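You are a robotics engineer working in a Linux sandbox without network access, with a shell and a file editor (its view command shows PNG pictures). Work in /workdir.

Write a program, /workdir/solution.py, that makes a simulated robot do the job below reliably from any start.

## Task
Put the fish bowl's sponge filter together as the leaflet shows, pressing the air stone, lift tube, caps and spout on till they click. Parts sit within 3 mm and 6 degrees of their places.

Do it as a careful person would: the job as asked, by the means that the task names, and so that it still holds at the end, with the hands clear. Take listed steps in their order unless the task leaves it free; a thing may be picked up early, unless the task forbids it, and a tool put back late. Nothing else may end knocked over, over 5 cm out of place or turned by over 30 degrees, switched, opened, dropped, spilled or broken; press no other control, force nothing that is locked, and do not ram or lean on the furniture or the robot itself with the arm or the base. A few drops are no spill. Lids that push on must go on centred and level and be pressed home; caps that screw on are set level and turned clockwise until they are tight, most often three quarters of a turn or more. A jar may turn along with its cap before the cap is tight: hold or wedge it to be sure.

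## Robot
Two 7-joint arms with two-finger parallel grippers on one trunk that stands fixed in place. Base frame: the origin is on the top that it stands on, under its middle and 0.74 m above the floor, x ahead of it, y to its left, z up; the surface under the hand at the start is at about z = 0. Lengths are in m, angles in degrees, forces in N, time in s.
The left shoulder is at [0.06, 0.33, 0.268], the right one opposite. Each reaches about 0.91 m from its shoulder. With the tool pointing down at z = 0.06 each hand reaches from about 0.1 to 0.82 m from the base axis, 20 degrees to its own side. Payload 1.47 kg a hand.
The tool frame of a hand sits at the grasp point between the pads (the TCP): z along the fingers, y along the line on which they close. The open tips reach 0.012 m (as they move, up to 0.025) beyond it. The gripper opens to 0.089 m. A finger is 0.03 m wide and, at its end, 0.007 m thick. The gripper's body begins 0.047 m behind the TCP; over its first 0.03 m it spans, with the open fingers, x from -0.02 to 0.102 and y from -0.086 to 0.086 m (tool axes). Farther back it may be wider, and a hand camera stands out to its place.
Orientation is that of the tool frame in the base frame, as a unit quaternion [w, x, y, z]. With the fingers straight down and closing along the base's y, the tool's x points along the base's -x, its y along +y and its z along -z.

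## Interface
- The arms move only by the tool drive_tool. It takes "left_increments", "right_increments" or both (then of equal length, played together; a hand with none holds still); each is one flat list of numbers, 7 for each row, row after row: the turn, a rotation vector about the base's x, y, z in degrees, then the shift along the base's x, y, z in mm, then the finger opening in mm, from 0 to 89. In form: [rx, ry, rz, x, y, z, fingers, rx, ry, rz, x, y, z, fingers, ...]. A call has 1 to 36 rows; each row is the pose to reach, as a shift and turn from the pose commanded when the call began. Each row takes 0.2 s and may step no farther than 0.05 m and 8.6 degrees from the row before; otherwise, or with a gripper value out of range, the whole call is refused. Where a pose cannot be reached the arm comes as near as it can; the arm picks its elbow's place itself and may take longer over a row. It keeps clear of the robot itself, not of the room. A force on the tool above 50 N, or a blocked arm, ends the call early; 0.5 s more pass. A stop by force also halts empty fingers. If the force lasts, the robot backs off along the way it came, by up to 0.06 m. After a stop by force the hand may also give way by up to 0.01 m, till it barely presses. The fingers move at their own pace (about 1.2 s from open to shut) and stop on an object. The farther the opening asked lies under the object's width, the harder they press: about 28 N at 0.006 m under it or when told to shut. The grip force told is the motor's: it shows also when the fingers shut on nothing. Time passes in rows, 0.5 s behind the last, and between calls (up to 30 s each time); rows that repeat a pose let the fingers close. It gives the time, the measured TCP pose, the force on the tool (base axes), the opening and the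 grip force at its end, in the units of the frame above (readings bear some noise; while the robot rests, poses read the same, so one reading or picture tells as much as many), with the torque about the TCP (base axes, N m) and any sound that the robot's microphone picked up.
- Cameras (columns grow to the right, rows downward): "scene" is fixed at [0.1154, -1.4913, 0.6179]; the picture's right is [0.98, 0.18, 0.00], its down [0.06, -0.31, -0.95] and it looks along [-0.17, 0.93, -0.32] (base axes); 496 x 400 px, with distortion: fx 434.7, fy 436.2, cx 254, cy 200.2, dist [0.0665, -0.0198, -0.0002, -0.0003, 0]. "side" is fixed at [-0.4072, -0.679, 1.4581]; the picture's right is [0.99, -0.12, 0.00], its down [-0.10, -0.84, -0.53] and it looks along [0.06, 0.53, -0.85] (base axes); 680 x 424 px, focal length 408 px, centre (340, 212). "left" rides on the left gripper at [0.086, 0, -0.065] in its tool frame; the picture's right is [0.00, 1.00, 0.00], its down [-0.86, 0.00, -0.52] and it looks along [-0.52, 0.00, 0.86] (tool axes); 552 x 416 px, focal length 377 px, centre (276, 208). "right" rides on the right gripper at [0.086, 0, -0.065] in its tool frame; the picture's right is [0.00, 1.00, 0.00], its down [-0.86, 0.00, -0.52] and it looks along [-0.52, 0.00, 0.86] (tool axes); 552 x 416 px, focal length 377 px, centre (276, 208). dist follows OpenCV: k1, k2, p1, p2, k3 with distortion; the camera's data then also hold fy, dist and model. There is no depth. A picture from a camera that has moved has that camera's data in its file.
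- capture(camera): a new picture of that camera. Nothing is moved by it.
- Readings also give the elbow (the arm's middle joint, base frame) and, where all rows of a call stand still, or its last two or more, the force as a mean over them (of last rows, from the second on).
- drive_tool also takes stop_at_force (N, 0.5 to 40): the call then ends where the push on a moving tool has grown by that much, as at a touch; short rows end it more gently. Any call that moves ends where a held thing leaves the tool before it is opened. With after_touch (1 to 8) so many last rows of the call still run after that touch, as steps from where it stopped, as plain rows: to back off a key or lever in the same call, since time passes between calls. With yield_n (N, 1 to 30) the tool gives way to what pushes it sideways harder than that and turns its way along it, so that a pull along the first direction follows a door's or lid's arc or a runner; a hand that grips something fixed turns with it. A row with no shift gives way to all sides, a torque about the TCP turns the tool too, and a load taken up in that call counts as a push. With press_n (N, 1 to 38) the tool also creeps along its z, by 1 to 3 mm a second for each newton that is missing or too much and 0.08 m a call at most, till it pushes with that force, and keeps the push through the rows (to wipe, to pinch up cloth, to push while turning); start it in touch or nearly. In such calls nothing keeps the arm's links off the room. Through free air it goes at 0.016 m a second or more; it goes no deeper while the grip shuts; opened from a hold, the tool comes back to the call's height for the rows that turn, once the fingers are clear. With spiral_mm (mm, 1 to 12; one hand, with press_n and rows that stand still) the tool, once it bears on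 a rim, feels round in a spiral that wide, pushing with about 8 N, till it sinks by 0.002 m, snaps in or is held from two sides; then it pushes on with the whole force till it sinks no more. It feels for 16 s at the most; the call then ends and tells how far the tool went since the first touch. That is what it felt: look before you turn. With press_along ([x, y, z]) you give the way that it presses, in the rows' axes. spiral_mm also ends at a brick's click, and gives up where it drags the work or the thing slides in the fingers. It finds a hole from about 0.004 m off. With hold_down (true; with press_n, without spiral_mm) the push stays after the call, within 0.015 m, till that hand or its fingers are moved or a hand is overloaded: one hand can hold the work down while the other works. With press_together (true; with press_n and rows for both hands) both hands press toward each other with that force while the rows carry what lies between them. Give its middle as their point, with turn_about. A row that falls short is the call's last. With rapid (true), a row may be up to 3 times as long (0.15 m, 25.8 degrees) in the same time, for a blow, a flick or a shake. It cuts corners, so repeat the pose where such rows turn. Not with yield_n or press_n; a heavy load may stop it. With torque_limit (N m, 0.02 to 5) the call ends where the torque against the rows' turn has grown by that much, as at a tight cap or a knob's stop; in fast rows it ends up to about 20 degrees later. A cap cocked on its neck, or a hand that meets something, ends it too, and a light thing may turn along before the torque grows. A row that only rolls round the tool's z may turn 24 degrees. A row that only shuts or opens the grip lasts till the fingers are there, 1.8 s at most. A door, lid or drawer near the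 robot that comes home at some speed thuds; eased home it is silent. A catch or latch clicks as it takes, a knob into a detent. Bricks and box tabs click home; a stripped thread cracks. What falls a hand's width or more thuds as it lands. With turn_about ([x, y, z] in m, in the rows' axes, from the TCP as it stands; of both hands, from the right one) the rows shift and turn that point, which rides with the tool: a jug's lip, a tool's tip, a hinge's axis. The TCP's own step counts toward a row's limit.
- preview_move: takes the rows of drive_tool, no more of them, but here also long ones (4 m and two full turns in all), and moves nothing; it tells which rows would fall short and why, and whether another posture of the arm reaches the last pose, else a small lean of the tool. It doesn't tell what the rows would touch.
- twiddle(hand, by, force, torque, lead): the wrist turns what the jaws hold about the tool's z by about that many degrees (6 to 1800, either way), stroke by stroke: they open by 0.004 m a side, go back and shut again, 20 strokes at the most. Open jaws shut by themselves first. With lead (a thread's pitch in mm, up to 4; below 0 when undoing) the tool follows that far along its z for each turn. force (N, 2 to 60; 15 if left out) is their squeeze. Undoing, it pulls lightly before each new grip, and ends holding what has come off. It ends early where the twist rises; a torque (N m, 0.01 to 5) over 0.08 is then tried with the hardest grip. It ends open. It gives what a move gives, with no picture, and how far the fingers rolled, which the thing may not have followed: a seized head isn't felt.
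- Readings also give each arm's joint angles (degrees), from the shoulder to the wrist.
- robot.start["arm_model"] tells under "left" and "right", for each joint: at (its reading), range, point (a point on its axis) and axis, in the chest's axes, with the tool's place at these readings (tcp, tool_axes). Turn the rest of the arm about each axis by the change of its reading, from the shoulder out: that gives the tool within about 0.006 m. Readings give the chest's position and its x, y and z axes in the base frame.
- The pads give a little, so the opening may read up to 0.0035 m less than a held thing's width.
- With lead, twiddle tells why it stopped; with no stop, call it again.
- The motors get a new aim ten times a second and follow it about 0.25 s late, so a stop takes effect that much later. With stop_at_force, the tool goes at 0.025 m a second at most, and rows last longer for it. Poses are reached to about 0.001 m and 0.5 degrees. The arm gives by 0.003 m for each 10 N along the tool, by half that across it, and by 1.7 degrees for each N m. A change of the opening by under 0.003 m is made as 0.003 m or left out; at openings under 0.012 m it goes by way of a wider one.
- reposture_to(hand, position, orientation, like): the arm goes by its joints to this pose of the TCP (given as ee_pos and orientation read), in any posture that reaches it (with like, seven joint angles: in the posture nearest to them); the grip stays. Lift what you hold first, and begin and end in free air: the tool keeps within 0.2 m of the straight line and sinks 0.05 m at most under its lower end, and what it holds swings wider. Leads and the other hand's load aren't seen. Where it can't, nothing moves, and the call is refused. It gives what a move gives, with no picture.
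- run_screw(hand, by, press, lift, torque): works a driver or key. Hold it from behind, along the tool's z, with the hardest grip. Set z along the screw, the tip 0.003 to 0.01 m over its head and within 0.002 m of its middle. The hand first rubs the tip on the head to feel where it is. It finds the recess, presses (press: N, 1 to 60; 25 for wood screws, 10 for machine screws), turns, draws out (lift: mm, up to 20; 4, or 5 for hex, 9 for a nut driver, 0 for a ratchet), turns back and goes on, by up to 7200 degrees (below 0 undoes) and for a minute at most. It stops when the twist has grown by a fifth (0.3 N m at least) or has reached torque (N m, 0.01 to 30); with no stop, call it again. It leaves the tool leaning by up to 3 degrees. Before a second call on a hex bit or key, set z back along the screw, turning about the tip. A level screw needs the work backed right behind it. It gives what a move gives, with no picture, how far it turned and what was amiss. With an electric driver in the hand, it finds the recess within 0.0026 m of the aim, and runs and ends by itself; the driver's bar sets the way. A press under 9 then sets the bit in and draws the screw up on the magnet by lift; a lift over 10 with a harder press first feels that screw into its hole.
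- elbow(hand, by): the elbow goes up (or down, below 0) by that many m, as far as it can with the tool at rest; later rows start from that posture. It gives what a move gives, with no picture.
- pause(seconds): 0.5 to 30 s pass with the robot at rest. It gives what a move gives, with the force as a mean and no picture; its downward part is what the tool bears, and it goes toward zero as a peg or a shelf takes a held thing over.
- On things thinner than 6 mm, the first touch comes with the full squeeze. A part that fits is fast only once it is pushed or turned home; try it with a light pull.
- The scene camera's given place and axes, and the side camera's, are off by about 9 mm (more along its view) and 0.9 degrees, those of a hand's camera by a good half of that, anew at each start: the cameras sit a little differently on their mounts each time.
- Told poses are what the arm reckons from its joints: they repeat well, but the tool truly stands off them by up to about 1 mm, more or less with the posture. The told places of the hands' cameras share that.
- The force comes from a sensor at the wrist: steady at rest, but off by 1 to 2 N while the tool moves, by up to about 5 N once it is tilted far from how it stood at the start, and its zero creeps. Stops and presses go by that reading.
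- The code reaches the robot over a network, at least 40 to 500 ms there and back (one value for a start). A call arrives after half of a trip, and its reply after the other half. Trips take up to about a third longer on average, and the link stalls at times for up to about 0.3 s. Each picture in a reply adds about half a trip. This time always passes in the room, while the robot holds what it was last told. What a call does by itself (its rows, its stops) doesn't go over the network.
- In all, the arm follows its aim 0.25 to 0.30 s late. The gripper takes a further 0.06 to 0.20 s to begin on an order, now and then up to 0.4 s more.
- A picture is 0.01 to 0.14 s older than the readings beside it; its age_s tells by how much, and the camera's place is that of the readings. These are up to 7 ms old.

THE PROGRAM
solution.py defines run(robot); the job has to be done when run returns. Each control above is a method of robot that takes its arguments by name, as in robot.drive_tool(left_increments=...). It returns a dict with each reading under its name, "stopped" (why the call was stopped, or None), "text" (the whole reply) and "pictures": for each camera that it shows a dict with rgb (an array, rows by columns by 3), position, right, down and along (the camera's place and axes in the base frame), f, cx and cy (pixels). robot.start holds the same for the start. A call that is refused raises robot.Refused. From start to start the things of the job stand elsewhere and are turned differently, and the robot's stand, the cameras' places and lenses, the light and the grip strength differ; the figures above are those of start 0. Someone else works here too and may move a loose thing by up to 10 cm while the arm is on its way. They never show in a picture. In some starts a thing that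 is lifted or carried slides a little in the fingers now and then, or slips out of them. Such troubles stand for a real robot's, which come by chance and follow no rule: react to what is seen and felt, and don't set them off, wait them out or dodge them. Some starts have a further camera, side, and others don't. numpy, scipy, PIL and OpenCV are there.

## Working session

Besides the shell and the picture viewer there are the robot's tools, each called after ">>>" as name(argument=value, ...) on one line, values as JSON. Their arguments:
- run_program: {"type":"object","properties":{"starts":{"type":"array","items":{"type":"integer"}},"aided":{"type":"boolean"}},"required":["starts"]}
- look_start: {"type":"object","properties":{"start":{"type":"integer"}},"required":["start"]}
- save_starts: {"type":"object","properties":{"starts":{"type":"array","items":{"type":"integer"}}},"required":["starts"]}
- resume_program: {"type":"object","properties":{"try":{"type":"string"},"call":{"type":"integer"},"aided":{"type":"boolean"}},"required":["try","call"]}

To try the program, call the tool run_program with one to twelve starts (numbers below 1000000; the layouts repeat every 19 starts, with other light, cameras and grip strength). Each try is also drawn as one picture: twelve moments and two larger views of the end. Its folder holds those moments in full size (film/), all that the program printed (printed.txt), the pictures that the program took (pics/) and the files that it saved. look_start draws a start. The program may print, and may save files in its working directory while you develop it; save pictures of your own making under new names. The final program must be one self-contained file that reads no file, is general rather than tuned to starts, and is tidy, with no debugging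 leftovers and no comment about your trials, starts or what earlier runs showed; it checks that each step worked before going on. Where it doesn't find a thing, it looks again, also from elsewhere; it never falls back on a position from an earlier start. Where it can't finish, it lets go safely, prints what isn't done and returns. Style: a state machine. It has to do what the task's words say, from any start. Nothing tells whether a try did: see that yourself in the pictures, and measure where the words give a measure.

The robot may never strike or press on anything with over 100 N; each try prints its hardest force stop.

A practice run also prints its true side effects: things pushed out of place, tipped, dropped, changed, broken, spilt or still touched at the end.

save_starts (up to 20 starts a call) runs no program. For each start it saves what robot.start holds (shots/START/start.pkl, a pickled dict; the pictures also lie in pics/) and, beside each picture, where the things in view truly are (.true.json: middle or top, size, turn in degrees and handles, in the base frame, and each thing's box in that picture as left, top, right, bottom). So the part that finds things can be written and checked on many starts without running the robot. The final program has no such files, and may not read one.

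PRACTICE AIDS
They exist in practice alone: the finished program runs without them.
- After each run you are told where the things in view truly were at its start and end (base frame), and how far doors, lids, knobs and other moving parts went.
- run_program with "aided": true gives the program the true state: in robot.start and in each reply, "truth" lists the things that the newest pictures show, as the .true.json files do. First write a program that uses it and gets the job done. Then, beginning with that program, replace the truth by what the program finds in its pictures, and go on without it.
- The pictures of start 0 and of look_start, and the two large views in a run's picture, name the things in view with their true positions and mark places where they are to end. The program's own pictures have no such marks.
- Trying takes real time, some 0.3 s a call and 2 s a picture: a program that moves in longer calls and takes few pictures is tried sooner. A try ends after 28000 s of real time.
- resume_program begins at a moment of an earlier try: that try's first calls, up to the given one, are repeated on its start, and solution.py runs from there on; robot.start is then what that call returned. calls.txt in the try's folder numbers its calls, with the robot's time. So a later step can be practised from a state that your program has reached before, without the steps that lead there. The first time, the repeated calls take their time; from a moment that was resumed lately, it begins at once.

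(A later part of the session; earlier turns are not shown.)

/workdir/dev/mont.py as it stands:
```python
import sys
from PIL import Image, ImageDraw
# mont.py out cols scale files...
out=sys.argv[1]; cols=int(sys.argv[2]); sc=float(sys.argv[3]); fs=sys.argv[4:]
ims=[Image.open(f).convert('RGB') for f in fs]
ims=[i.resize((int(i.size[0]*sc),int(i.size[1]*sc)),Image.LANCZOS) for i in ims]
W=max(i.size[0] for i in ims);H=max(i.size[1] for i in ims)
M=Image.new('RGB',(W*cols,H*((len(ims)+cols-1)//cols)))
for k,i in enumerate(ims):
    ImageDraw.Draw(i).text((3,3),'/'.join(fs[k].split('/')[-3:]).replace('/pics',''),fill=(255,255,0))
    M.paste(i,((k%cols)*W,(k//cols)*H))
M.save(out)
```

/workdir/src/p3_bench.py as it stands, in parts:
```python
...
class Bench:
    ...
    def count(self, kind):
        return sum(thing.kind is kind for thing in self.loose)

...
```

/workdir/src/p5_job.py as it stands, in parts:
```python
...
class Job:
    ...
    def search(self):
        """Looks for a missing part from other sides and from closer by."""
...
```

```bash
cd /workdir; for s in 0 2 4 5 9 10 12 13; do echo == $s; grep -c . runs/021_start$s/log.txt; tail -1 runs/021_start$s/log.txt; done; ls runs/021_start0; cat dev/sl.sh; n=$(grep -n "^INSPECT.*spout" runs/021_start0/log.txt | head -1 | cut -d: -f1); tail -n +$n runs/021_start0/log.txt | cut -c1-170
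```

```text
== 0
556
END t 1055 calls 519 pics 84 setbacks 0 cpu 53
== 2
831
END t 1103 calls 1028 pics 67 setbacks 9 cpu 38
== 4
661
END t 1203 calls 655 pics 97 setbacks 2 cpu 66
== 5
670
END t 946 calls 600 pics 94 setbacks 3 cpu 39
== 9
838
END t 1189 calls 762 pics 94 setbacks 3 cpu 40
== 10
609
END t 1122 calls 585 pics 80 setbacks 0 cpu 37
== 12
661
END t 1348 calls 698 pics 100 setbacks 9 cpu 66
== 13
447
END t 848 calls 449 pics 83 setbacks 4 cpu 37
calls.txt
film
film.png
last.pkl
log.txt
ov
pics
printed.txt
solution.py
states
views.pk
#!/bin/bash
# sl.sh run from to : shortened log lines
sed -n "$2,$3p" /workdir/runs/$1/log.txt | sed "s/{'stop_at_force': 3.0}/FEEL/; s/{'press_n': \([0-9]*\), 'spiral_mm': 4, 'press_along': \[0, 0, -1\]}/SPIRAL/; s/stopped in row \([0-9]*\) ([a-z]* hand): FORCE.*/STOP\1/; s/the [a-z]* tool went since the first touch:/went/; s/, /,/g; s/^ *//" | cut -c1-${4:-170}
INSPECT  [t 846 call 421 pic 66 right] spout
      reposture
    locate spout [171.5, -84.3, 14.0] tilt 91 worth 0.82
    fit spout 1 v [68, 69] sup 0.83 d [0.0, 0.4, 0.1] r [-0.2, -1.4, -0.3]
    hollow 1.15
    hollow 0.0
    fit board 1 v [66, 67, 68, 69] sup 0.84 d [-1.6, 0.8, 0.0] r [-0.0, 0.0, 0.1]
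    truth [([169.0, -91.0, 11.0], 90, -115.0)]
PLAN  [t 885 call 439 pic 70 left] spout
    plan left rest[0.32, -0.17]90 cost 10.9 g0.0 w43+14 lean 11/13 yaw 154/150 fall 0 held [4.0, -8.6, 21.5] cpu 8.9
PICK  [t 885 call 439 pic 70 left] spout
    fit spout 1 v [70] sup 0.66 d [-1.0, -0.4, 0.3] r [-0.0, -0.0, -0.2]
      overlap spout 0.94
      #446 n17 d[4.4, 9.4, -51.0] {'stop_at_force': 3.0} p [161.2, -93.6, 32.3] F [0.7, 0.1, 0.9] w57.2 g0.0   
      #447 n3 d[0.0, 0.0, 0.0]  p [161.2, -93.6, 32.8] F [0.8, -0.2, 1.3] w42.8 g27.4   
SET_DOWN  [t 915 call 448 pic 71 left] spout
    fit spout 1 v [71] sup 0.67 d [1.2, 0.2, -0.2] r [0.4, 2.9, 0.1]
    fit spout 1 v [71] sup 0.65 d [1.4, 0.2, -0.3] r [0.6, 3.4, 0.1]
      #455 n25 d[-0.4, 0.6, -63.8] {'stop_at_force': 3.0} p [293.9, -171.5, 41.9] F [0.8, 0.1, 1.9] w42.8 g27.4   stopped in row 24 (left hand): FORCE tool got
    truth [([301.0, -170.0, 80.0], 89, -117.0)]
INSPECT  [t 934 call 457 pic 72 left] spout
    locate spout [302.4, -162.2, 22.6] tilt 92 worth 0.85
    fit spout 1 v [74, 75] sup 0.85 d [0.7, -0.1, 0.3] r [-1.3, -0.6, -0.3]
    hollow 1.16
    hollow 0.05
    fit board 1 v [72, 73, 74, 75] sup 0.83 d [-0.1, 0.5, -0.0] r [0.0, 0.0, -0.2]
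    truth [([300.0, -168.0, 20.0], 90, -119.0)]
PLAN  [t 957 call 470 pic 76 left] spout
    plan left SEAT cost 6.8 g1.3 w43+14 lean 46/45 yaw 145/90 fall 0 held [-7.2, -8.6, 23.4] cpu 7.6
PICK  [t 957 call 470 pic 76 left] spout
    fit spout 1 v [76] sup 0.93 d [-0.9, -0.1, 0.1] r [-0.0, -0.0, 1.0]
      overlap spout 0.94
      #478 n24 d[4.8, 8.8, -55.3] {'stop_at_force': 3.0} p [285.9, -167.4, 40.5] F [0.5, 0.1, 2.3] w56.4 g0.1   stopped in row 24 (left hand): FORCE tool got
      #480 n3 d[0.0, 0.0, 0.0]  p [286.7, -167.1, 41.8] F [0.4, 0.0, 1.5] w42.8 g27.7   
ALIGN  [t 990 call 481 pic 77 left] spout
    fit spout 1 v [77] sup 0.91 d [1.0, -0.0, 0.6] r [-5.2, 0.0, -5.6]
    fit spout 1 v [77] sup 0.95 d [0.6, -0.1, 1.4] r [-6.7, 1.8, -6.5]
    fit foot 11 v [77] sup 0.68 d [-0.5, 2.0, -0.0] r [-0.0, 0.0, -0.5]
    fit foot 11 v [77] sup 0.68 d [-0.5, 2.0, -0.0] r [-0.0, 0.0, -0.5]
    fit lift tube 1 v [77] sup 0.86 d [0.2, -0.1, -0.1] r [0.1, 0.8, -0.0]
    fit spout 1 v [78] sup 0.95 d [-0.4, -0.2, 0.4] r [-3.5, 0.2, -3.7]
    fit spout 1 v [78] sup 0.97 d [-0.7, -0.2, 0.9] r [-4.2, 1.2, -4.1]
    fit foot 11 v [78] sup 0.70 d [0.1, -0.3, 0.0] r [-0.0, 0.0, 0.1]
    fit foot 11 v [78] sup 0.70 d [0.1, -0.2, 0.0] r [-0.0, 0.0, 0.1]
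    fit lift tube 1 v [78] sup 0.65 d [0.2, -0.1, -0.0] r [0.2, 0.8, -0.0]
    fit spout 1 v [79] sup 0.98 d [-0.1, 0.0, 0.2] r [-1.1, 0.5, -1.1]
    fit spout 1 v [79] sup 0.97 d [-0.1, 0.0, 0.4] r [-1.3, 1.5, -1.1]
    fit foot 11 v [79] sup 0.75 d [0.0, 0.1, -0.2] r [-0.0, 0.0, 0.1]
    fit lift tube 1 v [79] sup 0.82 d [0.1, -0.0, -0.1] r [0.1, 0.5, -0.0]
    target [328.0, 25.7, 123.0] held mid [328.8, 25.8, 176.4]
    truth [([320.0, 28.0, 176.0], 1, -103.0)]
THREAD  [t 1001 call 488 pic 80 left] spout
      #489 n7 d[-1.4, 0.2, -27.6] {'stop_at_force': 5} p [313.7, 6.6, 161.0] F [0.5, 0.1, 1.3] w42.8 g27.3 tip [327.5, 25.6, 134.9]  
      #490 n2 d[0.4, 0.1, -0.8]  p [313.6, 6.3, 160.1] F [0.2, 0.2, 1.3] w42.8 g27.3 tip [327.4, 25.3, 134.0]  
      #491 n2 d[0.5, 0.4, 0.1]  p [314.8, 6.3, 160.2] F [0.2, 0.3, 1.0] w42.8 g27.3 tip [328.6, 25.3, 134.1]  
      #492 n2 d[-0.7, 0.4, -0.0]  p [314.5, 7.6, 160.2] F [0.3, -0.1, 1.2] w42.8 g27.2 tip [328.3, 26.6, 134.1]  
      #493 n10 d[0.0, 0.0, -9.0] {'stop_at_force': 6} p [314.4, 6.5, 151.6] F [1.6, -1.8, 1.5] w42.8 g27.6 tip [328.3, 25.4, 125.4]  
TRUE_UP  [t 1011 call 493 pic 80 left] spout
      #494 n2 d[0.2, -0.3, 0.1]  p [314.4, 6.8, 151.7] F [1.4, -1.8, 1.2] w42.8 g27.3   
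      #495 n2 d[0.1, -0.3, -0.0]  p [314.4, 6.8, 151.6] F [1.5, -1.6, 0.9] w42.8 g27.7   
      #496 n2 d[0.1, -0.2, -0.2]  p [314.6, 6.6, 151.4] F [1.3, -0.9, 0.5] w42.8 g27.2   
    fit spout 1 v [80] sup 0.98 d [0.1, 0.1, 0.0] r [0.1, 0.5, 0.2]
    fit spout 1 v [80] sup 0.97 d [0.2, 0.1, 0.1] r [-0.0, 1.2, 0.2]
    fit foot 11 v [80] sup 0.67 d [-0.5, 0.3, 0.9] r [-0.0, 0.0, -0.2]
    fit foot 11 v [80] sup 0.67 d [-0.5, 0.3, 0.9] r [-0.0, 0.0, -0.1]
    fit lift tube 1 v [80] sup 0.93 d [0.3, -0.1, -0.0] r [0.0, 0.0, -0.0]
PRESS  [t 1015 call 497 pic 81 left] spout
      #498 n5 d[0.0, 0.0, -4.3] {'stop_at_force': 5} p [314.7, 6.2, 150.6] F [0.5, 0.3, 2.2] w42.8 g27.0 tip [328.4, 25.1, 124.4]  stopped in row 5 (left hand): FORCE too
      #499 n2 d[0.0, 0.0, -1.5]  p [314.8, 6.1, 150.5] F [0.1, 0.1, 5.9] w42.8 g27.0 tip [328.6, 24.9, 124.3]  
      #500 n2 d[-0.5, 0.5, -1.5]  p [314.5, 6.3, 150.5] F [1.3, 0.2, 8.3] w42.8 g27.1 tip [328.3, 25.1, 124.2]  
      #501 n2 d[-0.2, 0.4, -1.5]  p [314.5, 6.0, 150.3] F [1.2, 0.1, 10.1] w42.8 g27.4 tip [328.2, 25.0, 124.2]  
      #502 n2 d[-0.2, 0.6, -1.5]  p [314.4, 6.2, 150.3] F [0.7, -0.1, 14.9] w42.8 g27.2 tip [328.2, 25.0, 124.1]  
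      #503 n2 d[-0.2, 0.4, -1.5]  p [314.5, 6.1, 150.2] F [0.7, 0.3, 17.2] w42.8 g27.3 tip [328.2, 25.0, 124.0]  
      #504 n2 d[-0.2, 0.6, -1.5]  p [314.5, 6.2, 150.1] F [0.3, -0.1, 21.0] w42.8 g27.9 tip [328.2, 25.1, 123.9]  
      #505 n2 d[-0.3, 0.4, -1.5]  p [315.0, 6.5, 149.2] F [1.9, -1.3, 20.8] w42.8 g27.3 tip [328.8, 25.3, 122.9] snap heard: snap
      #506 n2 d[2.4, -3.0, 7.8]  p [315.5, 6.4, 149.4] F [-0.4, 1.0, 6.3] w42.8 g27.8 tip [329.0, 25.2, 123.0]  
      #507 n2 d[0.4, -0.6, 2.0]  p [315.4, 6.3, 149.6] F [0.4, 2.2, 2.2] w42.8 g27.4 tip [328.8, 25.1, 123.2]  
      #508 n2 d[0.1, 0.2, 0.4]  p [315.8, 6.2, 149.7] F [0.2, 0.5, 1.0] w42.8 g27.3 tip [329.1, 24.9, 123.2]  
      #509 n3 d[0.0, 0.0, 0.0]  p [315.8, 6.2, 149.7] F [0.3, 0.1, 1.0] w52.0 g0.0 tip [329.1, 24.9, 123.2]  
      #510 n9 d[0.9, -0.2, 52.0]  p [316.4, 5.8, 202.5] F [0.0, 0.2, 1.0] w52.0 g0.1   
CHECK  [t 1037 call 510 pic 81 left] spout
    fit foot 11 v [81] sup 0.75 d [-0.1, 0.2, -1.2] r [-0.0, 0.0, 0.6]
    fit spout 1 v [81] sup 0.88 d [0.1, -1.0, 1.1] r [0.1, -0.0, -12.9]
      overlap spout 0.90
    truth [([320.0, 28.0, 137.0], 0, -104.0)]
CHOOSE  [t 1037 call 511 pic 82 left] spout
REVIEW  [t 1037 call 511 pic 82 left] spout
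    fit foot 12 v [82, 83] sup 0.88 d [0.6, -1.0, 0.4] r [-0.0, -0.0, -0.5]
    fit cap 1 v [82, 83] sup 0.96 d [-0.2, -0.4, -0.7] r [0.3, -0.1, -0.0]
      overlap cap 0.77
    fit cap 1 v [82, 83] sup 0.99 d [-0.1, -0.2, -0.2] r [-0.7, -0.1, 0.0]
      overlap cap 0.82
    fit spout 1 v [82, 83] sup 0.83 d [0.1, -0.6, 0.0] r [-0.5, 0.8, -15.0]
      overlap spout 0.89
END t 1055 calls 519 pics 84 setbacks 0 cpu 53
```

```bash
cd /workdir/runs/021_start0/ov; python3 /workdir/dev/mont.py /tmp/a.png 2 1.3 077.jpg 079.jpg 081.jpg 082.jpg
```

```text
(no output)
```

View /tmp/a.png

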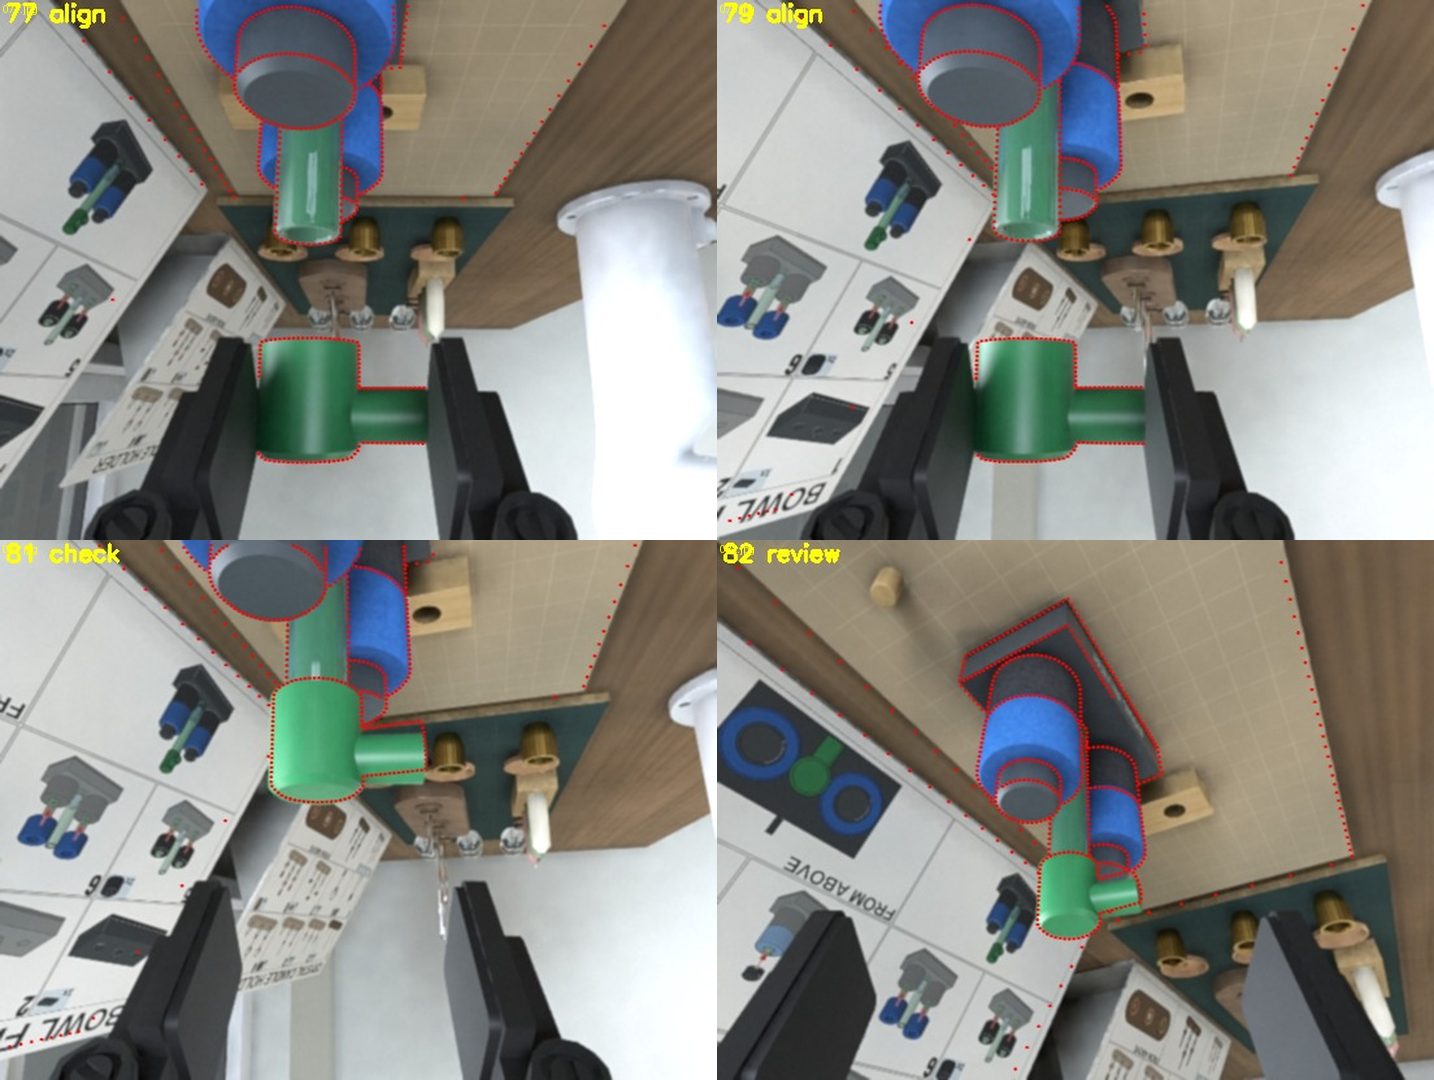

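```bash
cd /workdir; for s in 2 4 5 9 12 13; do echo == $s; grep -n "TROUBLE" runs/021_start$s/log.txt | head -8; done; n=$(grep -n "^PLAN.*spout" runs/021_start4/log.txt | head -1 | cut -d: -f1); tail -n +$n runs/021_start4/log.txt | grep -v "^      #" | grep -v "fit foot\|fit board\|fit lift"| cut -c1-150 | head -60
```

```text
== 2
215:  TROUBLE the strainer tube does not go on
345:  TROUBLE no camera gets a view of that place
414:  TROUBLE no camera gets a view of that place
483:  TROUBLE no camera gets a view of that place
552:  TROUBLE no camera gets a view of that place
621:  TROUBLE no camera gets a view of that place
690:  TROUBLE no camera gets a view of that place
759:  TROUBLE no camera gets a view of that place
== 4
26:  TROUBLE the grip on the air stone is 2 mm wide
370:  TROUBLE the fine sponge does not go on
== 5
217:  TROUBLE the hand was stopped as it rose
251:  TROUBLE the coarse sponge does not go on
319:  TROUBLE the coarse sponge is not in its place
== 9
360:  TROUBLE the coarse sponge does not go on
428:  TROUBLE the coarse sponge is not in its place
530:  TROUBLE the fine sponge does not go on
== 12
257:  TROUBLE the right arm was stopped on its way
264:  TROUBLE the coarse sponge is no longer between the fingers
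363:  TROUBLE the hand was stopped as it rose
368:  TROUBLE the fine sponge is no longer between the fingers
603:  TROUBLE the left arm was stopped on its way
610:  TROUBLE the spout is no longer between the fingers
634:  TROUBLE the left arm was stopped on its way
640:  TROUBLE the spout is no longer between the fingers
== 13
399:  TROUBLE the coarse sponge is not in its place
412:  TROUBLE the coarse sponge is not where it was seen
424:  TROUBLE the coarse sponge is not where it was seen
436:  TROUBLE the coarse sponge is not where it was seen
PLAN  [t 1015 call 560 pic 84 left] spout
    plan left rest[0.19, -0.06]90 cost 13.3 g0.8 w43+14 lean 15/16 yaw -169/-89 fall 0 held [3.9, -8.6, 19.8] cpu 9.3
PICK  [t 1015 call 560 pic 84 left] spout
    fit spout 1 v [84] sup 0.73 d [-1.1, 0.7, 0.4] r [-0.0, -0.0, 0.8]
      overlap spout 0.95
SET_DOWN  [t 1043 call 569 pic 85 left] spout
    fit spout 1 v [85] sup 0.86 d [0.7, -0.0, -0.5] r [0.0, 3.2, -0.1]
    fit spout 1 v [85] sup 0.88 d [1.0, 0.0, -0.8] r [0.0, 3.7, 0.0]
    truth [([200.0, -73.0, 78.0], 90, 2.0)]
INSPECT  [t 1061 call 578 pic 86 left] spout
    locate spout [192.7, -73.0, 22.3] tilt 91 worth 0.88
    fit spout 1 v [88, 89] sup 0.93 d [-0.2, 0.2, 0.1] r [1.6, -0.7, -0.2]
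    hollow 0.98
    hollow 0.01
    truth [([200.0, -74.0, 20.0], 90, 1.0)]
PLAN  [t 1083 call 590 pic 90 left] spout
    plan left SEAT cost 6.8 g1.3 w43+14 lean 46/45 yaw -94/89 fall 0 held [-7.2, -8.6, 23.4] cpu 11.1
PICK  [t 1083 call 590 pic 90 left] spout
    fit spout 1 v [90] sup 0.85 d [-0.8, -0.6, 0.1] r [-0.0, -0.0, 0.5]
      overlap spout 0.95
ALIGN  [t 1115 call 599 pic 91 left] spout
    fit spout 1 v [91] sup 0.86 d [-1.3, -0.1, -0.0] r [-5.7, 0.5, -5.8]
    fit spout 1 v [91] sup 0.96 d [-1.1, -0.1, -0.1] r [-6.0, 1.0, -6.1]
    fit spout 1 v [92] sup 0.97 d [0.0, -0.2, 0.0] r [-1.8, 0.3, -2.4]
    fit spout 1 v [92] sup 0.97 d [0.1, -0.2, 0.1] r [-1.9, 0.7, -2.3]
    target [281.4, 77.8, 122.7] held mid [281.1, 77.8, 176.1]
    truth [([273.0, 79.0, 176.0], 1, -99.0)]
THREAD  [t 1125 call 605 pic 93 left] spout
TRUE_UP  [t 1166 call 631 pic 93 left] spout
    fit spout 1 v [93] sup 0.97 d [0.0, 0.0, -0.1] r [-0.5, 0.2, -0.8]
    fit spout 1 v [93] sup 0.97 d [0.2, -0.0, -0.1] r [-0.3, 0.4, -0.5]
PRESS  [t 1169 call 634 pic 94 left] spout
CHECK  [t 1187 call 646 pic 94 left] spout
    fit spout 1 v [94] sup 0.80 d [-0.3, -0.8, 0.6] r [-0.4, 0.2, -8.7]
      overlap spout 0.93
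    truth [([271.0, 78.0, 137.0], 0, -101.0)]
CHOOSE  [t 1187 call 647 pic 95 left] spout
REVIEW  [t 1187 call 647 pic 95 left] spout
    fit cap 1 v [95, 96] sup 0.99 d [-0.0, -0.4, 0.3] r [0.3, 0.1, 0.0]
      overlap cap 0.71
    fit cap 1 v [95, 96] sup 0.98 d [0.0, -0.2, 0.5] r [0.5, -0.1, 0.0]
      overlap cap 0.79
    fit spout 1 v [95, 96] sup 0.89 d [0.0, -0.4, 0.9] r [-0.1, 0.9, -10.3]
      overlap spout 0.90
END t 1203 calls 655 pics 97 setbacks 2 cpu 66
```

```bash
cd /workdir; dev/sl.sh 021_start5 208 322 150 | grep -v "^overlap\|^fit foot"
```

```text
truth [([369.0,198.0,25.0],0,91.0),([246.0,283.0,25.0],0,-9.0)]
PLAN  [t 398 call 243 pic 41 left] coarse sponge
plan left SEAT cost 0.9 g0.0 w45+14 lean 10/10 yaw 105/-105 fall 0 held [1.5,-0.0,24.6] cpu 1.3
PICK  [t 398 call 243 pic 41 left] coarse sponge
fit coarse sponge 1 v [41] sup 0.86 d [-0.3,0.0,-0.8] r [0.0,-0.0,-0.0]
#247 n15 d[-0.0,-0.1,-44.6] FEEL p [370.3,195.0,48.4] F [-0.2,0.0,0.1] w59.2 g0.0   
#251 n3 d[0.0,0.0,0.0]  p [370.4,194.8,48.0] F [-0.3,0.2,0.0] w34.8 g5.5   
#252 n8 d[0.1,0.0,44.0]  p [369.8,195.0,52.0] F [-0.4,0.2,0.1] w35.2 g7.7   stopped in row 2 (left hand): the held thing left the tool; the commanded 
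TROUBLE the hand was stopped as it rose
RECOVER  [t 414 call 252 pic 42 left] coarse sponge
fit coarse sponge 1 v [42] sup 0.79 d [-1.8,0.0,0.9] r [0.1,0.4,0.0]
fit coarse sponge 1 v [42] sup 0.83 d [-2.4,-0.0,1.9] r [0.0,-2.2,0.1]
ALIGN  [t 423 call 260 pic 46 left] coarse sponge
fit coarse sponge 1 v [46] sup 0.85 d [0.1,0.0,0.1] r [0.3,0.2,0.1]
fit coarse sponge 1 v [46] sup 0.72 d [-0.4,-0.0,1.0] r [0.0,-2.5,0.0]
fit strainer tube 1 v [46] sup 0.92 d [0.2,-0.0,-0.1] r [-0.2,0.3,0.0]
target [333.9,53.5,34.0] held mid [332.5,53.5,171.2]
truth [([333.0,54.0,171.0],0,-120.0),([246.0,283.0,25.0],0,-9.0)]
THREAD  [t 425 call 263 pic 47 left] coarse sponge
#264 n12 d[1.4,0.1,-46.7] {'stop_at_force': 5} p [334.9,58.7,149.6] F [0.0,0.1,0.2] w34.1 g4.3 tip [333.8,53.7,109.1]  
#265 n2 d[0.1,-0.2,-1.1]  p [335.2,58.3,148.5] F [-0.1,0.1,0.1] w34.1 g4.1 tip [334.1,53.3,108.0]  
#266 n10 d[0.0,0.0,-9.0] {'stop_at_force': 6} p [336.0,57.7,145.5] F [-0.4,0.2,0.6] w34.1 g4.2 tip [334.9,52.7,105.0]  STOP9
#267 n7 d[0.0,0.0,-6.0] {'stop_at_force': 6} p [335.8,57.9,144.4] F [-0.3,0.0,1.2] w34.1 g4.0 tip [334.7,52.9,103.9]  STOP7
#268 n4 d[0.0,0.0,3.0]  p [335.6,57.9,147.7] F [-0.3,0.0,-0.2] w34.1 g4.2 tip [334.5,52.9,107.3]  
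#269 n2 d[-0.3,1.6,0.8]  p [334.5,60.2,148.5] F [-0.2,0.1,0.0] w34.1 g4.5 tip [333.4,55.2,108.0]  
#270 n2 d[0.8,-0.8,-0.0]  p [335.9,59.4,148.2] F [-0.2,0.0,0.0] w34.1 g4.0 tip [334.8,54.4,107.7]  
#271 n2 d[-0.6,0.0,0.3]  p [335.2,58.9,148.4] F [-0.3,-0.1,0.1] w34.1 g4.2 tip [334.1,53.9,107.9]  
#272 n9 d[0.0,0.0,-8.9] {'stop_at_force': 6} p [336.1,58.7,143.8] F [-0.2,0.1,0.1] w34.1 g4.0 tip [335.0,53.7,103.3]  STOP9
#273 n5 d[0.0,0.0,-4.3] {'stop_at_force': 6} p [336.1,58.8,143.0] F [-0.3,0.1,0.5] w34.1 g4.4 tip [335.0,53.8,102.5]  STOP5
#274 n4 d[0.0,0.0,3.0]  p [335.2,58.8,146.2] F [-0.4,0.0,-0.1] w34.1 g3.9 tip [334.1,53.8,105.8]  
#275 n2 d[-0.5,-1.2,2.3]  p [334.7,57.8,148.2] F [-0.3,0.0,0.0] w34.1 g4.2 tip [333.6,52.8,107.7]  
#276 n9 d[0.0,0.0,-8.7] {'stop_at_force': 6} p [335.1,57.8,142.7] F [-0.5,0.0,0.8] w34.1 g4.7 tip [334.0,52.8,102.2]  STOP9
#277 n4 d[0.0,0.0,-3.2] {'stop_at_force': 6} p [335.1,57.4,142.3] F [-1.1,0.5,5.9] w34.3 g4.6 tip [334.0,52.4,101.9]  
PRESS  [t 449 call 277 pic 47 left] coarse sponge
#278 n23 d[0.0,0.0,-70.8] {'stop_at_force': 5} p [335.5,57.3,137.5] F [-0.3,-0.1,0.1] w34.1 g4.3 tip [334.4,52.3,97.0]  STOP4
#279 n22 d[0.0,0.0,-66.0] {'stop_at_force': 5} p [334.6,57.6,133.8] F [-0.2,0.0,-0.1] w34.1 g4.0 tip [333.5,52.6,93.3]  STOP3
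#280 n21 d[0.0,0.0,-62.3] {'stop_at_force': 5} p [334.8,57.8,132.4] F [-0.4,0.0,0.3] w34.1 g4.5 tip [333.7,52.8,91.9]  STOP3
#281 n8 d[0.0,0.0,23.1]  p [334.4,57.6,155.8] F [-0.4,0.0,0.0] w34.1 g4.1 tip [333.3,52.6,115.4]  
TROUBLE the coarse sponge does not go on
RECOVER  [t 455 call 281 pic 47 left] coarse sponge
fit coarse sponge 1 v [47] sup 0.30 d [-1.0,-0.2,0.0] r [-0.4,1.0,0.1]
fit coarse sponge 1 v [47] sup 0.50 d [-9.3,-0.2,0.6] r [0.0,17.5,-0.1]
ALIGN  [t 455 call 283 pic 49 left] coarse sponge
fit coarse sponge 1 v [49] sup 0.40 d [-1.5,-0.2,-0.0] r [0.2,1.4,-0.1]
fit coarse sponge 1 v [49] sup 0.42 d [-8.2,-0.1,-0.9] r [0.1,17.7,-0.0]
fit strainer tube 1 v [49] sup 0.89 d [0.2,-0.0,-0.0] r [-0.2,0.3,-0.0]
target [333.9,53.4,34.0] held mid [333.5,52.2,171.9]
truth [([334.0,55.0,186.0],1,-120.0),([246.0,283.0,25.0],0,-9.0)]
THREAD  [t 457 call 286 pic 50 left] coarse sponge
#287 n12 d[0.5,1.9,-47.6] {'stop_at_force': 5} p [335.1,59.9,148.9] F [-0.3,-0.2,0.0] w34.1 g4.4 tip [333.4,52.9,108.9]  
#288 n2 d[0.6,0.5,-0.9]  p [336.2,60.6,147.6] F [-0.3,-0.1,0.1] w34.1 g4.1 tip [334.5,53.6,107.6]  
#289 n2 d[-0.5,-0.2,0.4]  p [335.0,59.9,148.5] F [-0.2,-0.2,-0.1] w34.1 g4.4 tip [333.3,52.9,108.5]  
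#290 n2 d[0.7,0.5,-0.5]  p [336.2,60.4,148.8] F [-0.3,-0.1,-0.1] w34.1 g4.0 tip [334.5,53.4,108.8]  
#291 n10 d[0.0,0.0,-9.8] {'stop_at_force': 6} p [336.0,61.0,137.6] F [-0.3,-0.3,0.0] w34.1 g4.3 tip [334.3,54.0,97.6]  
#292 n2 d[0.0,0.0,1.4] {'stop_at_force': 6} p [335.8,60.9,139.6] F [-0.4,-0.4,-0.1] w34.1 g4.2 tip [334.1,53.9,99.6]  
PRESS  [t 467 call 292 pic 50 left] coarse sponge
#293 n23 d[0.0,0.0,-68.6] {'stop_at_force': 5} p [336.8,60.3,131.9] F [-0.5,-0.3,0.2] w34.1 g4.1 tip [335.1,53.3,91.9]  STOP4
#294 n21 d[0.0,0.0,-60.9] {'stop_at_force': 5} p [336.6,61.0,131.3] F [-0.2,-0.2,0.0] w34.1 g3.8 tip [335.0,53.8,91.3]  STOP3
#295 n21 d[0.0,0.0,-60.3] {'stop_at_force': 5} p [336.3,60.6,128.2] F [0.0,-0.1,0.0] w34.1 g4.1 tip [334.7,53.5,88.2]  STOP3
#296 n3 d[0.0,0.0,0.0]  p [336.3,60.6,128.1] F [0.0,-0.2,0.0] w53.9 g0.0 tip [334.7,53.5,88.1]  
#297 n8 d[-0.5,0.1,44.0]  p [335.7,61.3,172.0] F [0.0,-0.4,0.0] w53.9 g0.1   
CHECK  [t 474 call 297 pic 50 left] coarse sponge
fit coarse sponge 1 v [50] sup 0.30 d [-0.5,0.2,-1.6] r [1.0,1.0,-0.0]
fit coarse sponge 1 v [50] sup 0.35 d [-0.4,0.1,0.6] r [1.7,0.1,0.0]
fit coarse sponge 1 v [50] sup 0.35 d [-0.6,0.0,1.3] r [-0.0,2.3,0.0]
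fit coarse sponge 1 v [50] sup 0.41 d [-0.1,-0.6,-1.0] r [2.2,1.3,0.0]
fit coarse sponge 1 v [50] sup 0.28 d [-0.5,-0.3,-0.9] r [-1.2,2.1,0.0]
fit coarse sponge 1 v [50] sup 0.38 d [-0.1,-0.2,-0.2] r [-0.7,-0.0,0.0]
fit coarse sponge 1 v [50] sup 0.31 d [-0.2,-0.3,-0.7] r [-0.0,-2.1,0.0]
fit coarse sponge 1 v [50] sup 0.41 d [0.4,0.2,-0.2] r [-1.6,-0.4,-0.0]
fit coarse sponge 1 v [50] sup 0.37 d [-0.8,-0.0,0.3] r [-0.4,1.7,0.0]
fit coarse sponge 1 v [50] sup 0.41 d [-0.4,0.1,-0.3] r [1.4,-0.0,0.0]
fit coarse sponge 1 v [51,52] sup 0.44 d [-0.3,-0.2,0.2] r [2.6,1.6,-0.0]
fit coarse sponge 1 v [51,52] sup 0.40 d [-0.1,-0.0,0.1] r [3.3,-1.1,0.0]
fit coarse sponge 1 v [51,52] sup 0.43 d [0.2,-0.3,-0.3] r [0.5,0.8,-0.0]
fit coarse sponge 1 v [51,52] sup 0.42 d [-0.4,-0.2,0.3] r [0.4,-0.4,0.0]
fit coarse sponge 1 v [51,52] sup 0.40 d [-0.0,-0.1,0.5] r [-1.0,-0.2,0.0]
fit coarse sponge 1 v [51,52] sup 0.51 d [0.3,0.2,0.4] r [0.2,-0.6,-0.0]
fit coarse sponge 1 v [51,52] sup 0.48 d [0.4,0.1,0.3] r [0.2,-0.3,-0.0]
fit coarse sponge 1 v [51,52] sup 0.46 d [0.5,0.2,0.5] r [0.4,0.2,0.0]
fit coarse sponge 1 v [51,52] sup 0.45 d [0.4,-0.7,0.1] r [-1.6,0.3,0.0]
fit coarse sponge 1 v [51,52] sup 0.46 d [0.7,-0.3,1.1] r [0.2,-1.7,-0.0]
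TROUBLE the coarse sponge is not in its place
truth [([363.0,100.0,37.0],148,110.0),([246.0,283.0,25.0],0,-9.0)]
RECOVER  [t 482 call 304 pic 53 left] coarse sponge
SURVEY  [t 482 call 304 pic 53 left] coarse sponge
```

```bash
cd /workdir; cat > dev/pecks.py <<'E'
import re,sys,glob,collections
res=collections.defaultdict(list)
for f in sorted(glob.glob(f'/workdir/runs/{sys.argv[1]}_start*/log.txt')):
    s=f.split('start')[1].split('/')[0]; L=open(f).read().split('\n'); plan=''
    for i,l in enumerate(L):
        if l.strip().startswith('plan '): m=re.search(r'plan (.).*lean \d+/(\d+)',l); plan=m[1]+m[2]
        if l.startswith('THREAD'):
            kind=l.split('] ')[1]; j=i+1
            while not re.match('[A-Z]',L[j]): j+=1
            blk=L[i:j]; ups=sum('d[0.0, 0.0, 3.0]' in x for x in blk); sp=any('spiral' in x for x in blk)
            k=j
            while k<len(L) and not re.match('CHOOSE|RECOVER|END',L[k]): k+=1
            txt='\n'.join(L[i:k]); res[kind].append(f"{s}{plan}:{ups}{'S' if sp else ''}{'P'*txt.count('PUSH')}{'!' if 'TROUBLE' in txt else ''}")
for k,v in res.items(): print(k,' '.join(v))
E
python3 dev/pecks.py 021; dev/sl.sh 021_start10 195 300 150 | grep -v "^overlap\|^fit foot"
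```

```text
air stone 0l45:0 10l40:0 12r40:0 13l40:3 2l45:0 4r45:5 5l40:0 9r40:0
lift tube 0l0:0 10l0:0P 12r0:0 13l10:0 2l10:0 4r0:0 5l0:0 9r0:2
strainer tube 0l10:1 0l0:0 10r0:2 10r10:4 12r0:8 12r0:9S 13r0:9S 13r0:2 2r0:0 2r0:9S! 2r0:2 4r0:2 4r0:6 5l10:2 5l0:4 9r0:6 9r0:9S
coarse sponge 0r20:0 0r10:0 10r20:0 10r10:2 12r10:1 12r10:0 13r10:0 13r20:2! 2r20:0 4r20:1 4r10:0 5l10:2! 5l10:0! 5r30:1 5r10:0 9r10:1 9r10:1! 9r10:0! 9r45:4
fine sponge 0r10:0 0r10:1 10l10:0 10l10:1 12l0:0 12r0:0 4r10:0! 4r10:0 4l0:1 5l10:1 5l20:0 9l0:1! 9l0:0 9l0:1
cap 0l0:0 0r0:0 10l0:0 10r0:8 12r10:7 12r0:0 4r0:2 4r40:1 5r0:0 5r30:0 9l10:9S 9l0:8
spout 0l45:0 10l0:0 4l45:5 5r10:3 9l0:1
fit strainer tube 1 v [37] sup 0.87 d [1.6,-0.9,-0.4] r [0.0,0.0,-0.0]
#241 n18 d[-0.3,-0.2,-59.5] FEEL p [366.8,128.8,94.8] F [-0.8,0.1,-0.6] w28.3 g0.1   
#245 n3 d[0.0,0.0,0.0]  p [367.0,128.1,94.6] F [-2.4,-0.1,-0.6] w14.0 g18.6   
ALIGN  [t 483 call 246 pic 38 right] strainer tube
fit strainer tube 1 v [38] sup 0.78 d [-1.8,0.1,-0.2] r [-0.3,1.0,0.1]
fit strainer tube 1 v [38] sup 0.80 d [-0.1,0.2,-1.8] r [-0.4,-0.5,0.1]
target [331.6,-6.7,13.8] held mid [329.5,-7.4,98.0]
truth [([329.0,-8.0,98.0],1,-104.0),([331.0,60.0,61.0],0,179.0)]
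THREAD  [t 487 call 249 pic 39 right] strainer tube
#250 n5 d[1.8,-0.2,-16.8] {'stop_at_force': 5} p [330.8,-9.3,121.3] F [-1.0,0.1,-0.5] w14.0 g19.0 tip [331.0,-5.9,35.9]  
#251 n2 d[0.5,-0.8,-1.1]  p [332.3,-9.9,120.0] F [-1.1,0.2,-0.5] w14.0 g19.4 tip [332.3,-5.7,34.6]  
#252 n2 d[-0.7,-0.9,0.2]  p [331.7,-11.3,120.0] F [-1.1,0.2,-0.6] w14.0 g18.8 tip [331.7,-7.1,34.6]  
#253 n2 d[-0.1,0.5,0.2]  p [331.7,-11.2,120.0] F [-1.0,0.3,-0.6] w14.0 g19.4 tip [331.7,-7.0,34.6]  
#254 n9 d[0.0,0.0,-8.8] {'stop_at_force': 6} p [330.9,-11.3,117.1] F [-1.6,-0.2,-0.5] w14.0 g19.4 tip [330.9,-7.1,31.7]  STOP8
#255 n4 d[0.0,0.0,3.0]  p [330.8,-11.3,120.3] F [-0.9,0.3,-0.7] w14.0 g18.8 tip [330.8,-7.1,34.9]  
#256 n2 d[0.8,-0.5,-0.1]  p [332.3,-11.8,120.1] F [-1.0,0.4,-0.6] w14.0 g18.3 tip [332.2,-7.5,34.7]  
#257 n2 d[-0.6,-0.1,0.1]  p [331.1,-11.9,120.2] F [-1.2,0.2,-0.5] w14.0 g18.7 tip [331.1,-7.7,34.8]  
#258 n2 d[0.5,0.1,-0.0]  p [332.2,-11.5,120.4] F [-1.1,0.3,-0.6] w14.0 g19.0 tip [332.2,-7.3,35.0]  
#259 n10 d[0.0,0.0,-9.2] {'stop_at_force': 6} p [332.2,-11.6,118.3] F [-1.2,0.3,-0.1] w14.0 g18.8 tip [332.2,-7.4,32.9]  STOP5
#260 n4 d[0.0,0.0,3.0]  p [332.4,-11.7,121.9] F [-1.0,0.3,-0.8] w14.0 g19.2 tip [332.4,-7.5,36.5]  
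#261 n2 d[-0.8,1.9,-1.7]  p [331.6,-9.8,119.6] F [-1.0,0.3,-0.5] w14.0 g18.7 tip [331.5,-5.5,34.2]  
#262 n9 d[0.0,0.0,-8.4] {'stop_at_force': 6} p [331.2,-10.0,118.2] F [-1.0,0.3,0.2] w14.0 g18.8 tip [331.1,-5.7,32.8]  STOP5
#263 n4 d[0.0,0.0,3.0]  p [330.9,-10.0,121.4] F [-1.0,0.2,-0.6] w14.0 g19.0 tip [330.8,-5.7,36.0]  
#264 n2 d[1.7,-1.4,-1.2]  p [333.3,-10.6,120.0] F [-1.1,0.1,-0.7] w14.0 g18.4 tip [333.3,-6.4,34.6]  
#265 n2 d[-0.8,-0.7,0.2]  p [332.0,-12.1,119.9] F [-1.2,0.3,-0.4] w14.0 g19.3 tip [332.0,-7.9,34.5]  
#266 n2 d[0.5,0.8,0.3]  p [332.3,-10.9,120.4] F [-1.2,0.2,-0.7] w14.0 g19.1 tip [332.2,-6.6,35.0]  
#267 n10 d[0.0,0.0,-9.2] {'stop_at_force': 6} p [332.6,-10.4,118.2] F [-1.3,0.2,0.2] w14.0 g18.4 tip [332.5,-6.1,32.8]  STOP6
#268 n4 d[0.0,0.0,3.0]  p [332.3,-10.7,121.5] F [-1.1,0.2,-0.9] w14.0 g19.0 tip [332.2,-6.4,36.1]  
#269 n2 d[-1.5,0.3,-1.3]  p [331.1,-10.1,120.1] F [-1.0,0.2,-0.7] w14.0 g19.2 tip [331.0,-5.8,34.7]  
#270 n2 d[-0.3,-0.3,0.1]  p [331.1,-10.2,120.1] F [-0.9,0.2,-0.8] w14.0 g18.9 tip [331.0,-5.9,34.7]  
#271 n9 d[0.0,0.0,-8.9] {'stop_at_force': 6} p [330.5,-11.1,111.1] F [-1.3,0.0,-0.5] w14.0 g19.1 tip [330.5,-6.9,25.7]  
PRESS  [t 523 call 271 pic 39 right] strainer tube
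#272 n9 d[0.0,0.0,-14.9] {'stop_at_force': 5} p [330.6,-11.3,100.2] F [-1.0,0.3,0.1] w14.0 g18.6 tip [330.6,-7.1,14.8]  STOP8
#273 n3 d[0.0,0.0,0.0]  p [330.6,-11.3,100.2] F [-0.9,0.2,-0.4] w22.7 g0.1 tip [330.6,-7.1,14.8]  
#274 n10 d[-0.3,-0.0,60.0]  p [330.8,-11.1,160.5] F [-1.2,0.3,-0.6] w22.7 g0.1   
CHECK  [t 530 call 274 pic 39 right] strainer tube
fit strainer tube 1 v [39] sup 0.91 d [0.5,-0.4,0.1] r [1.0,0.3,-0.0]
truth [([331.0,-8.0,61.0],0,-104.0),([331.0,60.0,61.0],0,179.0)]
CHOOSE  [t 530 call 275 pic 40 right] strainer tube
INSPECT  [t 530 call 275 pic 40 right] coarse sponge
locate coarse sponge [188.8,-6.3,19.8] tilt 18 worth 0.82
fit board 1 v [40,41] sup 1.00 d [1.2,0.0,-0.0] r [-0.0,-0.0,0.0]
truth [([189.0,-7.0,21.0],19,25.0),([214.0,225.0,25.0],0,-123.0)]
PLAN  [t 540 call 281 pic 42 right] coarse sponge
plan right SEAT cost 0.8 g0.0 w45+14 lean 10/20 yaw -156/-75 fall 0 held [2.9,0.0,24.2] cpu 0.7
PICK  [t 540 call 281 pic 42 right] coarse sponge
fit coarse sponge 1 v [42] sup 0.82 d [-0.2,0.3,-0.9] r [0.0,0.0,0.0]
#287 n15 d[2.6,-6.3,-43.5] FEEL p [187.0,-3.3,44.8] F [-1.2,0.3,-0.4] w59.1 g0.0   
#290 n3 d[0.0,0.0,0.0]  p [185.9,-2.8,45.7] F [-0.8,-0.2,2.4] w34.4 g5.1   
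ALIGN  [t 560 call 291 pic 43 right] coarse sponge
fit coarse sponge 1 v [43] sup 0.67 d [-2.2,-0.2,0.5] r [0.0,-0.1,-0.0]
fit coarse sponge 1 v [43] sup 0.79 d [-2.8,-0.2,1.1] r [-0.1,-0.9,0.0]
fit strainer tube 1 v [43] sup 0.85 d [-0.1,0.2,-0.1] r [-0.3,-0.2,-0.0]
target [330.4,60.4,33.8] held mid [332.1,59.0,171.9]
truth [([332.0,61.0,173.0],2,105.0),([214.0,225.0,25.0],0,-123.0)]
THREAD  [t 565 call 294 pic 44 right] coarse sponge
#295 n12 d[-1.7,1.5,-47.6] {'stop_at_force': 5} p [328.0,68.0,148.8] F [-1.2,0.3,-0.2] w34.4 g5.1 tip [330.0,60.3,108.5]  
#296 n2 d[0.4,0.1,-0.7]  p [328.5,68.5,147.6] F [-1.3,0.2,-0.3] w34.4 g4.7 tip [330.3,60.5,107.4]  
#297 n9 d[0.0,0.0,-8.5] {'stop_at_force': 6} p [329.1,68.4,142.4] F [-1.2,0.4,-0.2] w44.0 g28.3 tip [330.9,60.4,102.2]  STOP9
#298 n4 d[0.0,0.0,-3.3] {'stop_at_force': 6} p [329.0,68.5,138.8] F [-1.4,0.3,-0.1] w44.8 g28.0 tip [330.8,60.5,98.6]  
PRESS  [t 574 call 298 pic 44 right] coarse sponge
#299 n23 d[0.0,0.0,-67.7] {'stop_at_force': 5} p [328.9,69.7,130.2] F [-1.3,1.2,-0.2] w44.8 g27.5 tip [330.8,61.8,89.9]  STOP5
#300 n21 d[0.0,0.0,-59.1] {'stop_at_force': 5} p [328.4,68.5,129.5] F [-1.1,1.6,-0.7] w44.8 g28.2 tip [330.4,60.8,89.2]  STOP3
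#301 n20 d[0.0,0.0,-58.4] {'stop_at_force': 5} p [328.7,68.1,73.1] F [-1.5,-0.5,0.7] w44.8 g27.9 tip [330.6,60.2,32.8]  STOP20
#302 n3 d[0.0,0.0,0.0]  p [328.7,68.0,73.1] F [-1.4,0.1,0.0] w54.0 g0.1 tip [330.6,60.1,32.8]  
#303 n8 d[0.1,0.0,44.0]  p [328.9,68.6,117.0] F [-1.5,0.3,-0.2] w54.0 g0.1   
CHECK  [t 587 call 303 pic 44 right] coarse sponge
fit coarse sponge 1 v [44] sup 0.89 d [0.3,0.1,-0.2] r [-2.8,-1.1,-0.0]
truth [([331.0,60.0,51.0],0,101.0),([214.0,225.0,25.0],0,-123.0)]
CHOOSE  [t 587 call 304 pic 45 right] coarse sponge
INSPECT  [t 587 call 304 pic 45 right] coarse sponge
locate coarse sponge [214.0,226.3,22.9] tilt 1 worth 0.89
fit board 1 v [45,46] sup 1.00 d [2.3,1.5,-0.0] r [0.0,-0.0,0.0]
truth [([331.0,60.0,51.0],0,101.0),([214.0,225.0,25.0],0,-123.0)]
PLAN  [t 597 call 310 pic 47 right] coarse sponge
plan right SEAT cost 1.0 g0.0 w45+14 lean 10/10 yaw -150/105 fall 0 held [1.5,-0.0,24.6] cpu 1.2
PICK  [t 597 call 310 pic 47 right] coarse sponge
fit coarse sponge 1 v [47] sup 0.82 d [-0.7,0.2,-0.9] r [-0.0,-0.0,-0.0]
#317 n15 d[-0.6,-0.2,-44.3] FEEL p [215.5,227.8,47.1] F [-1.3,0.3,-0.1] w58.8 g0.1   
#319 n3 d[0.0,0.0,0.0]  p [215.7,228.2,49.2] F [-1.0,0.7,3.4] w34.7 g4.6   
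ALIGN  [t 617 call 320 pic 48 right] coarse sponge
fit coarse sponge 1 v [48] sup 0.83 d [-2.0,-0.0,0.8] r [-0.3,-2.7,-0.0]
fit coarse sponge 1 v [48] sup 0.85 d [-2.3,-0.0,1.3] r [-0.4,-3.5,-0.0]
fit strainer tube 1 v [48] sup 1.00 d [0.1,0.0,-0.0] r [0.3,0.4,0.0]
target [331.9,-6.9,33.8] held mid [330.4,-6.8,170.4]
truth [([331.0,60.0,51.0],0,101.0),([331.0,-8.0,172.0],1,132.0)]
THREAD  [t 622 call 323 pic 49 right] coarse sponge
#324 n12 d[1.0,1.1,-45.8] {'stop_at_force': 5} p [332.7,-10.2,150.6] F [-1.2,0.4,-0.3] w34.7 g4.8 tip [331.6,-6.3,108.8]  
#325 n2 d[0.3,-0.6,-1.0]  p [332.9,-11.4,149.6] F [-1.4,0.3,-0.5] w34.7 g4.3 tip [331.8,-7.5,107.8]  
#326 n2 d[0.0,0.5,-0.0]  p [332.5,-10.4,149.6] F [-1.4,0.2,-0.3] w34.7 g4.3 tip [331.4,-6.5,107.8]  
#327 n2 d[0.4,-0.5,-0.0]  p [333.1,-11.6,149.5] F [-1.3,0.4,-0.4] w34.7 g4.1 tip [332.0,-7.7,107.7]  
#328 n9 d[0.0,0.0,-8.9] {'stop_at_force': 6} p [333.3,-10.9,145.7] F [-1.3,0.3,-0.6] w34.7 g4.3 tip [332.4,-7.2,103.9]  STOP9
#329 n6 d[0.0,0.0,-5.1] {'stop_at_force': 6} p [333.7,-10.5,144.8] F [-1.2,0.4,-0.3] w34.7 g4.8 tip [332.9,-6.7,103.0]  STOP6
#330 n4 d[0.0,0.0,3.0]  p [333.0,-10.9,148.2] F [-1.4,0.3,-0.5] w34.7 g4.7 tip [332.2,-7.0,106.4]  
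#331 n2 d[-0.1,-0.9,1.4]  p [333.3,-12.3,149.2] F [-1.1,0.4,-0.5] w34.7 g4.2 tip [332.5,-8.4,107.4]  
#332 n2 d[-0.4,0.5,0.4]  p [332.6,-11.1,150.3] F [-1.4,0.5,-0.6] w34.7 g4.3 tip [331.8,-7.2,108.5]  
```

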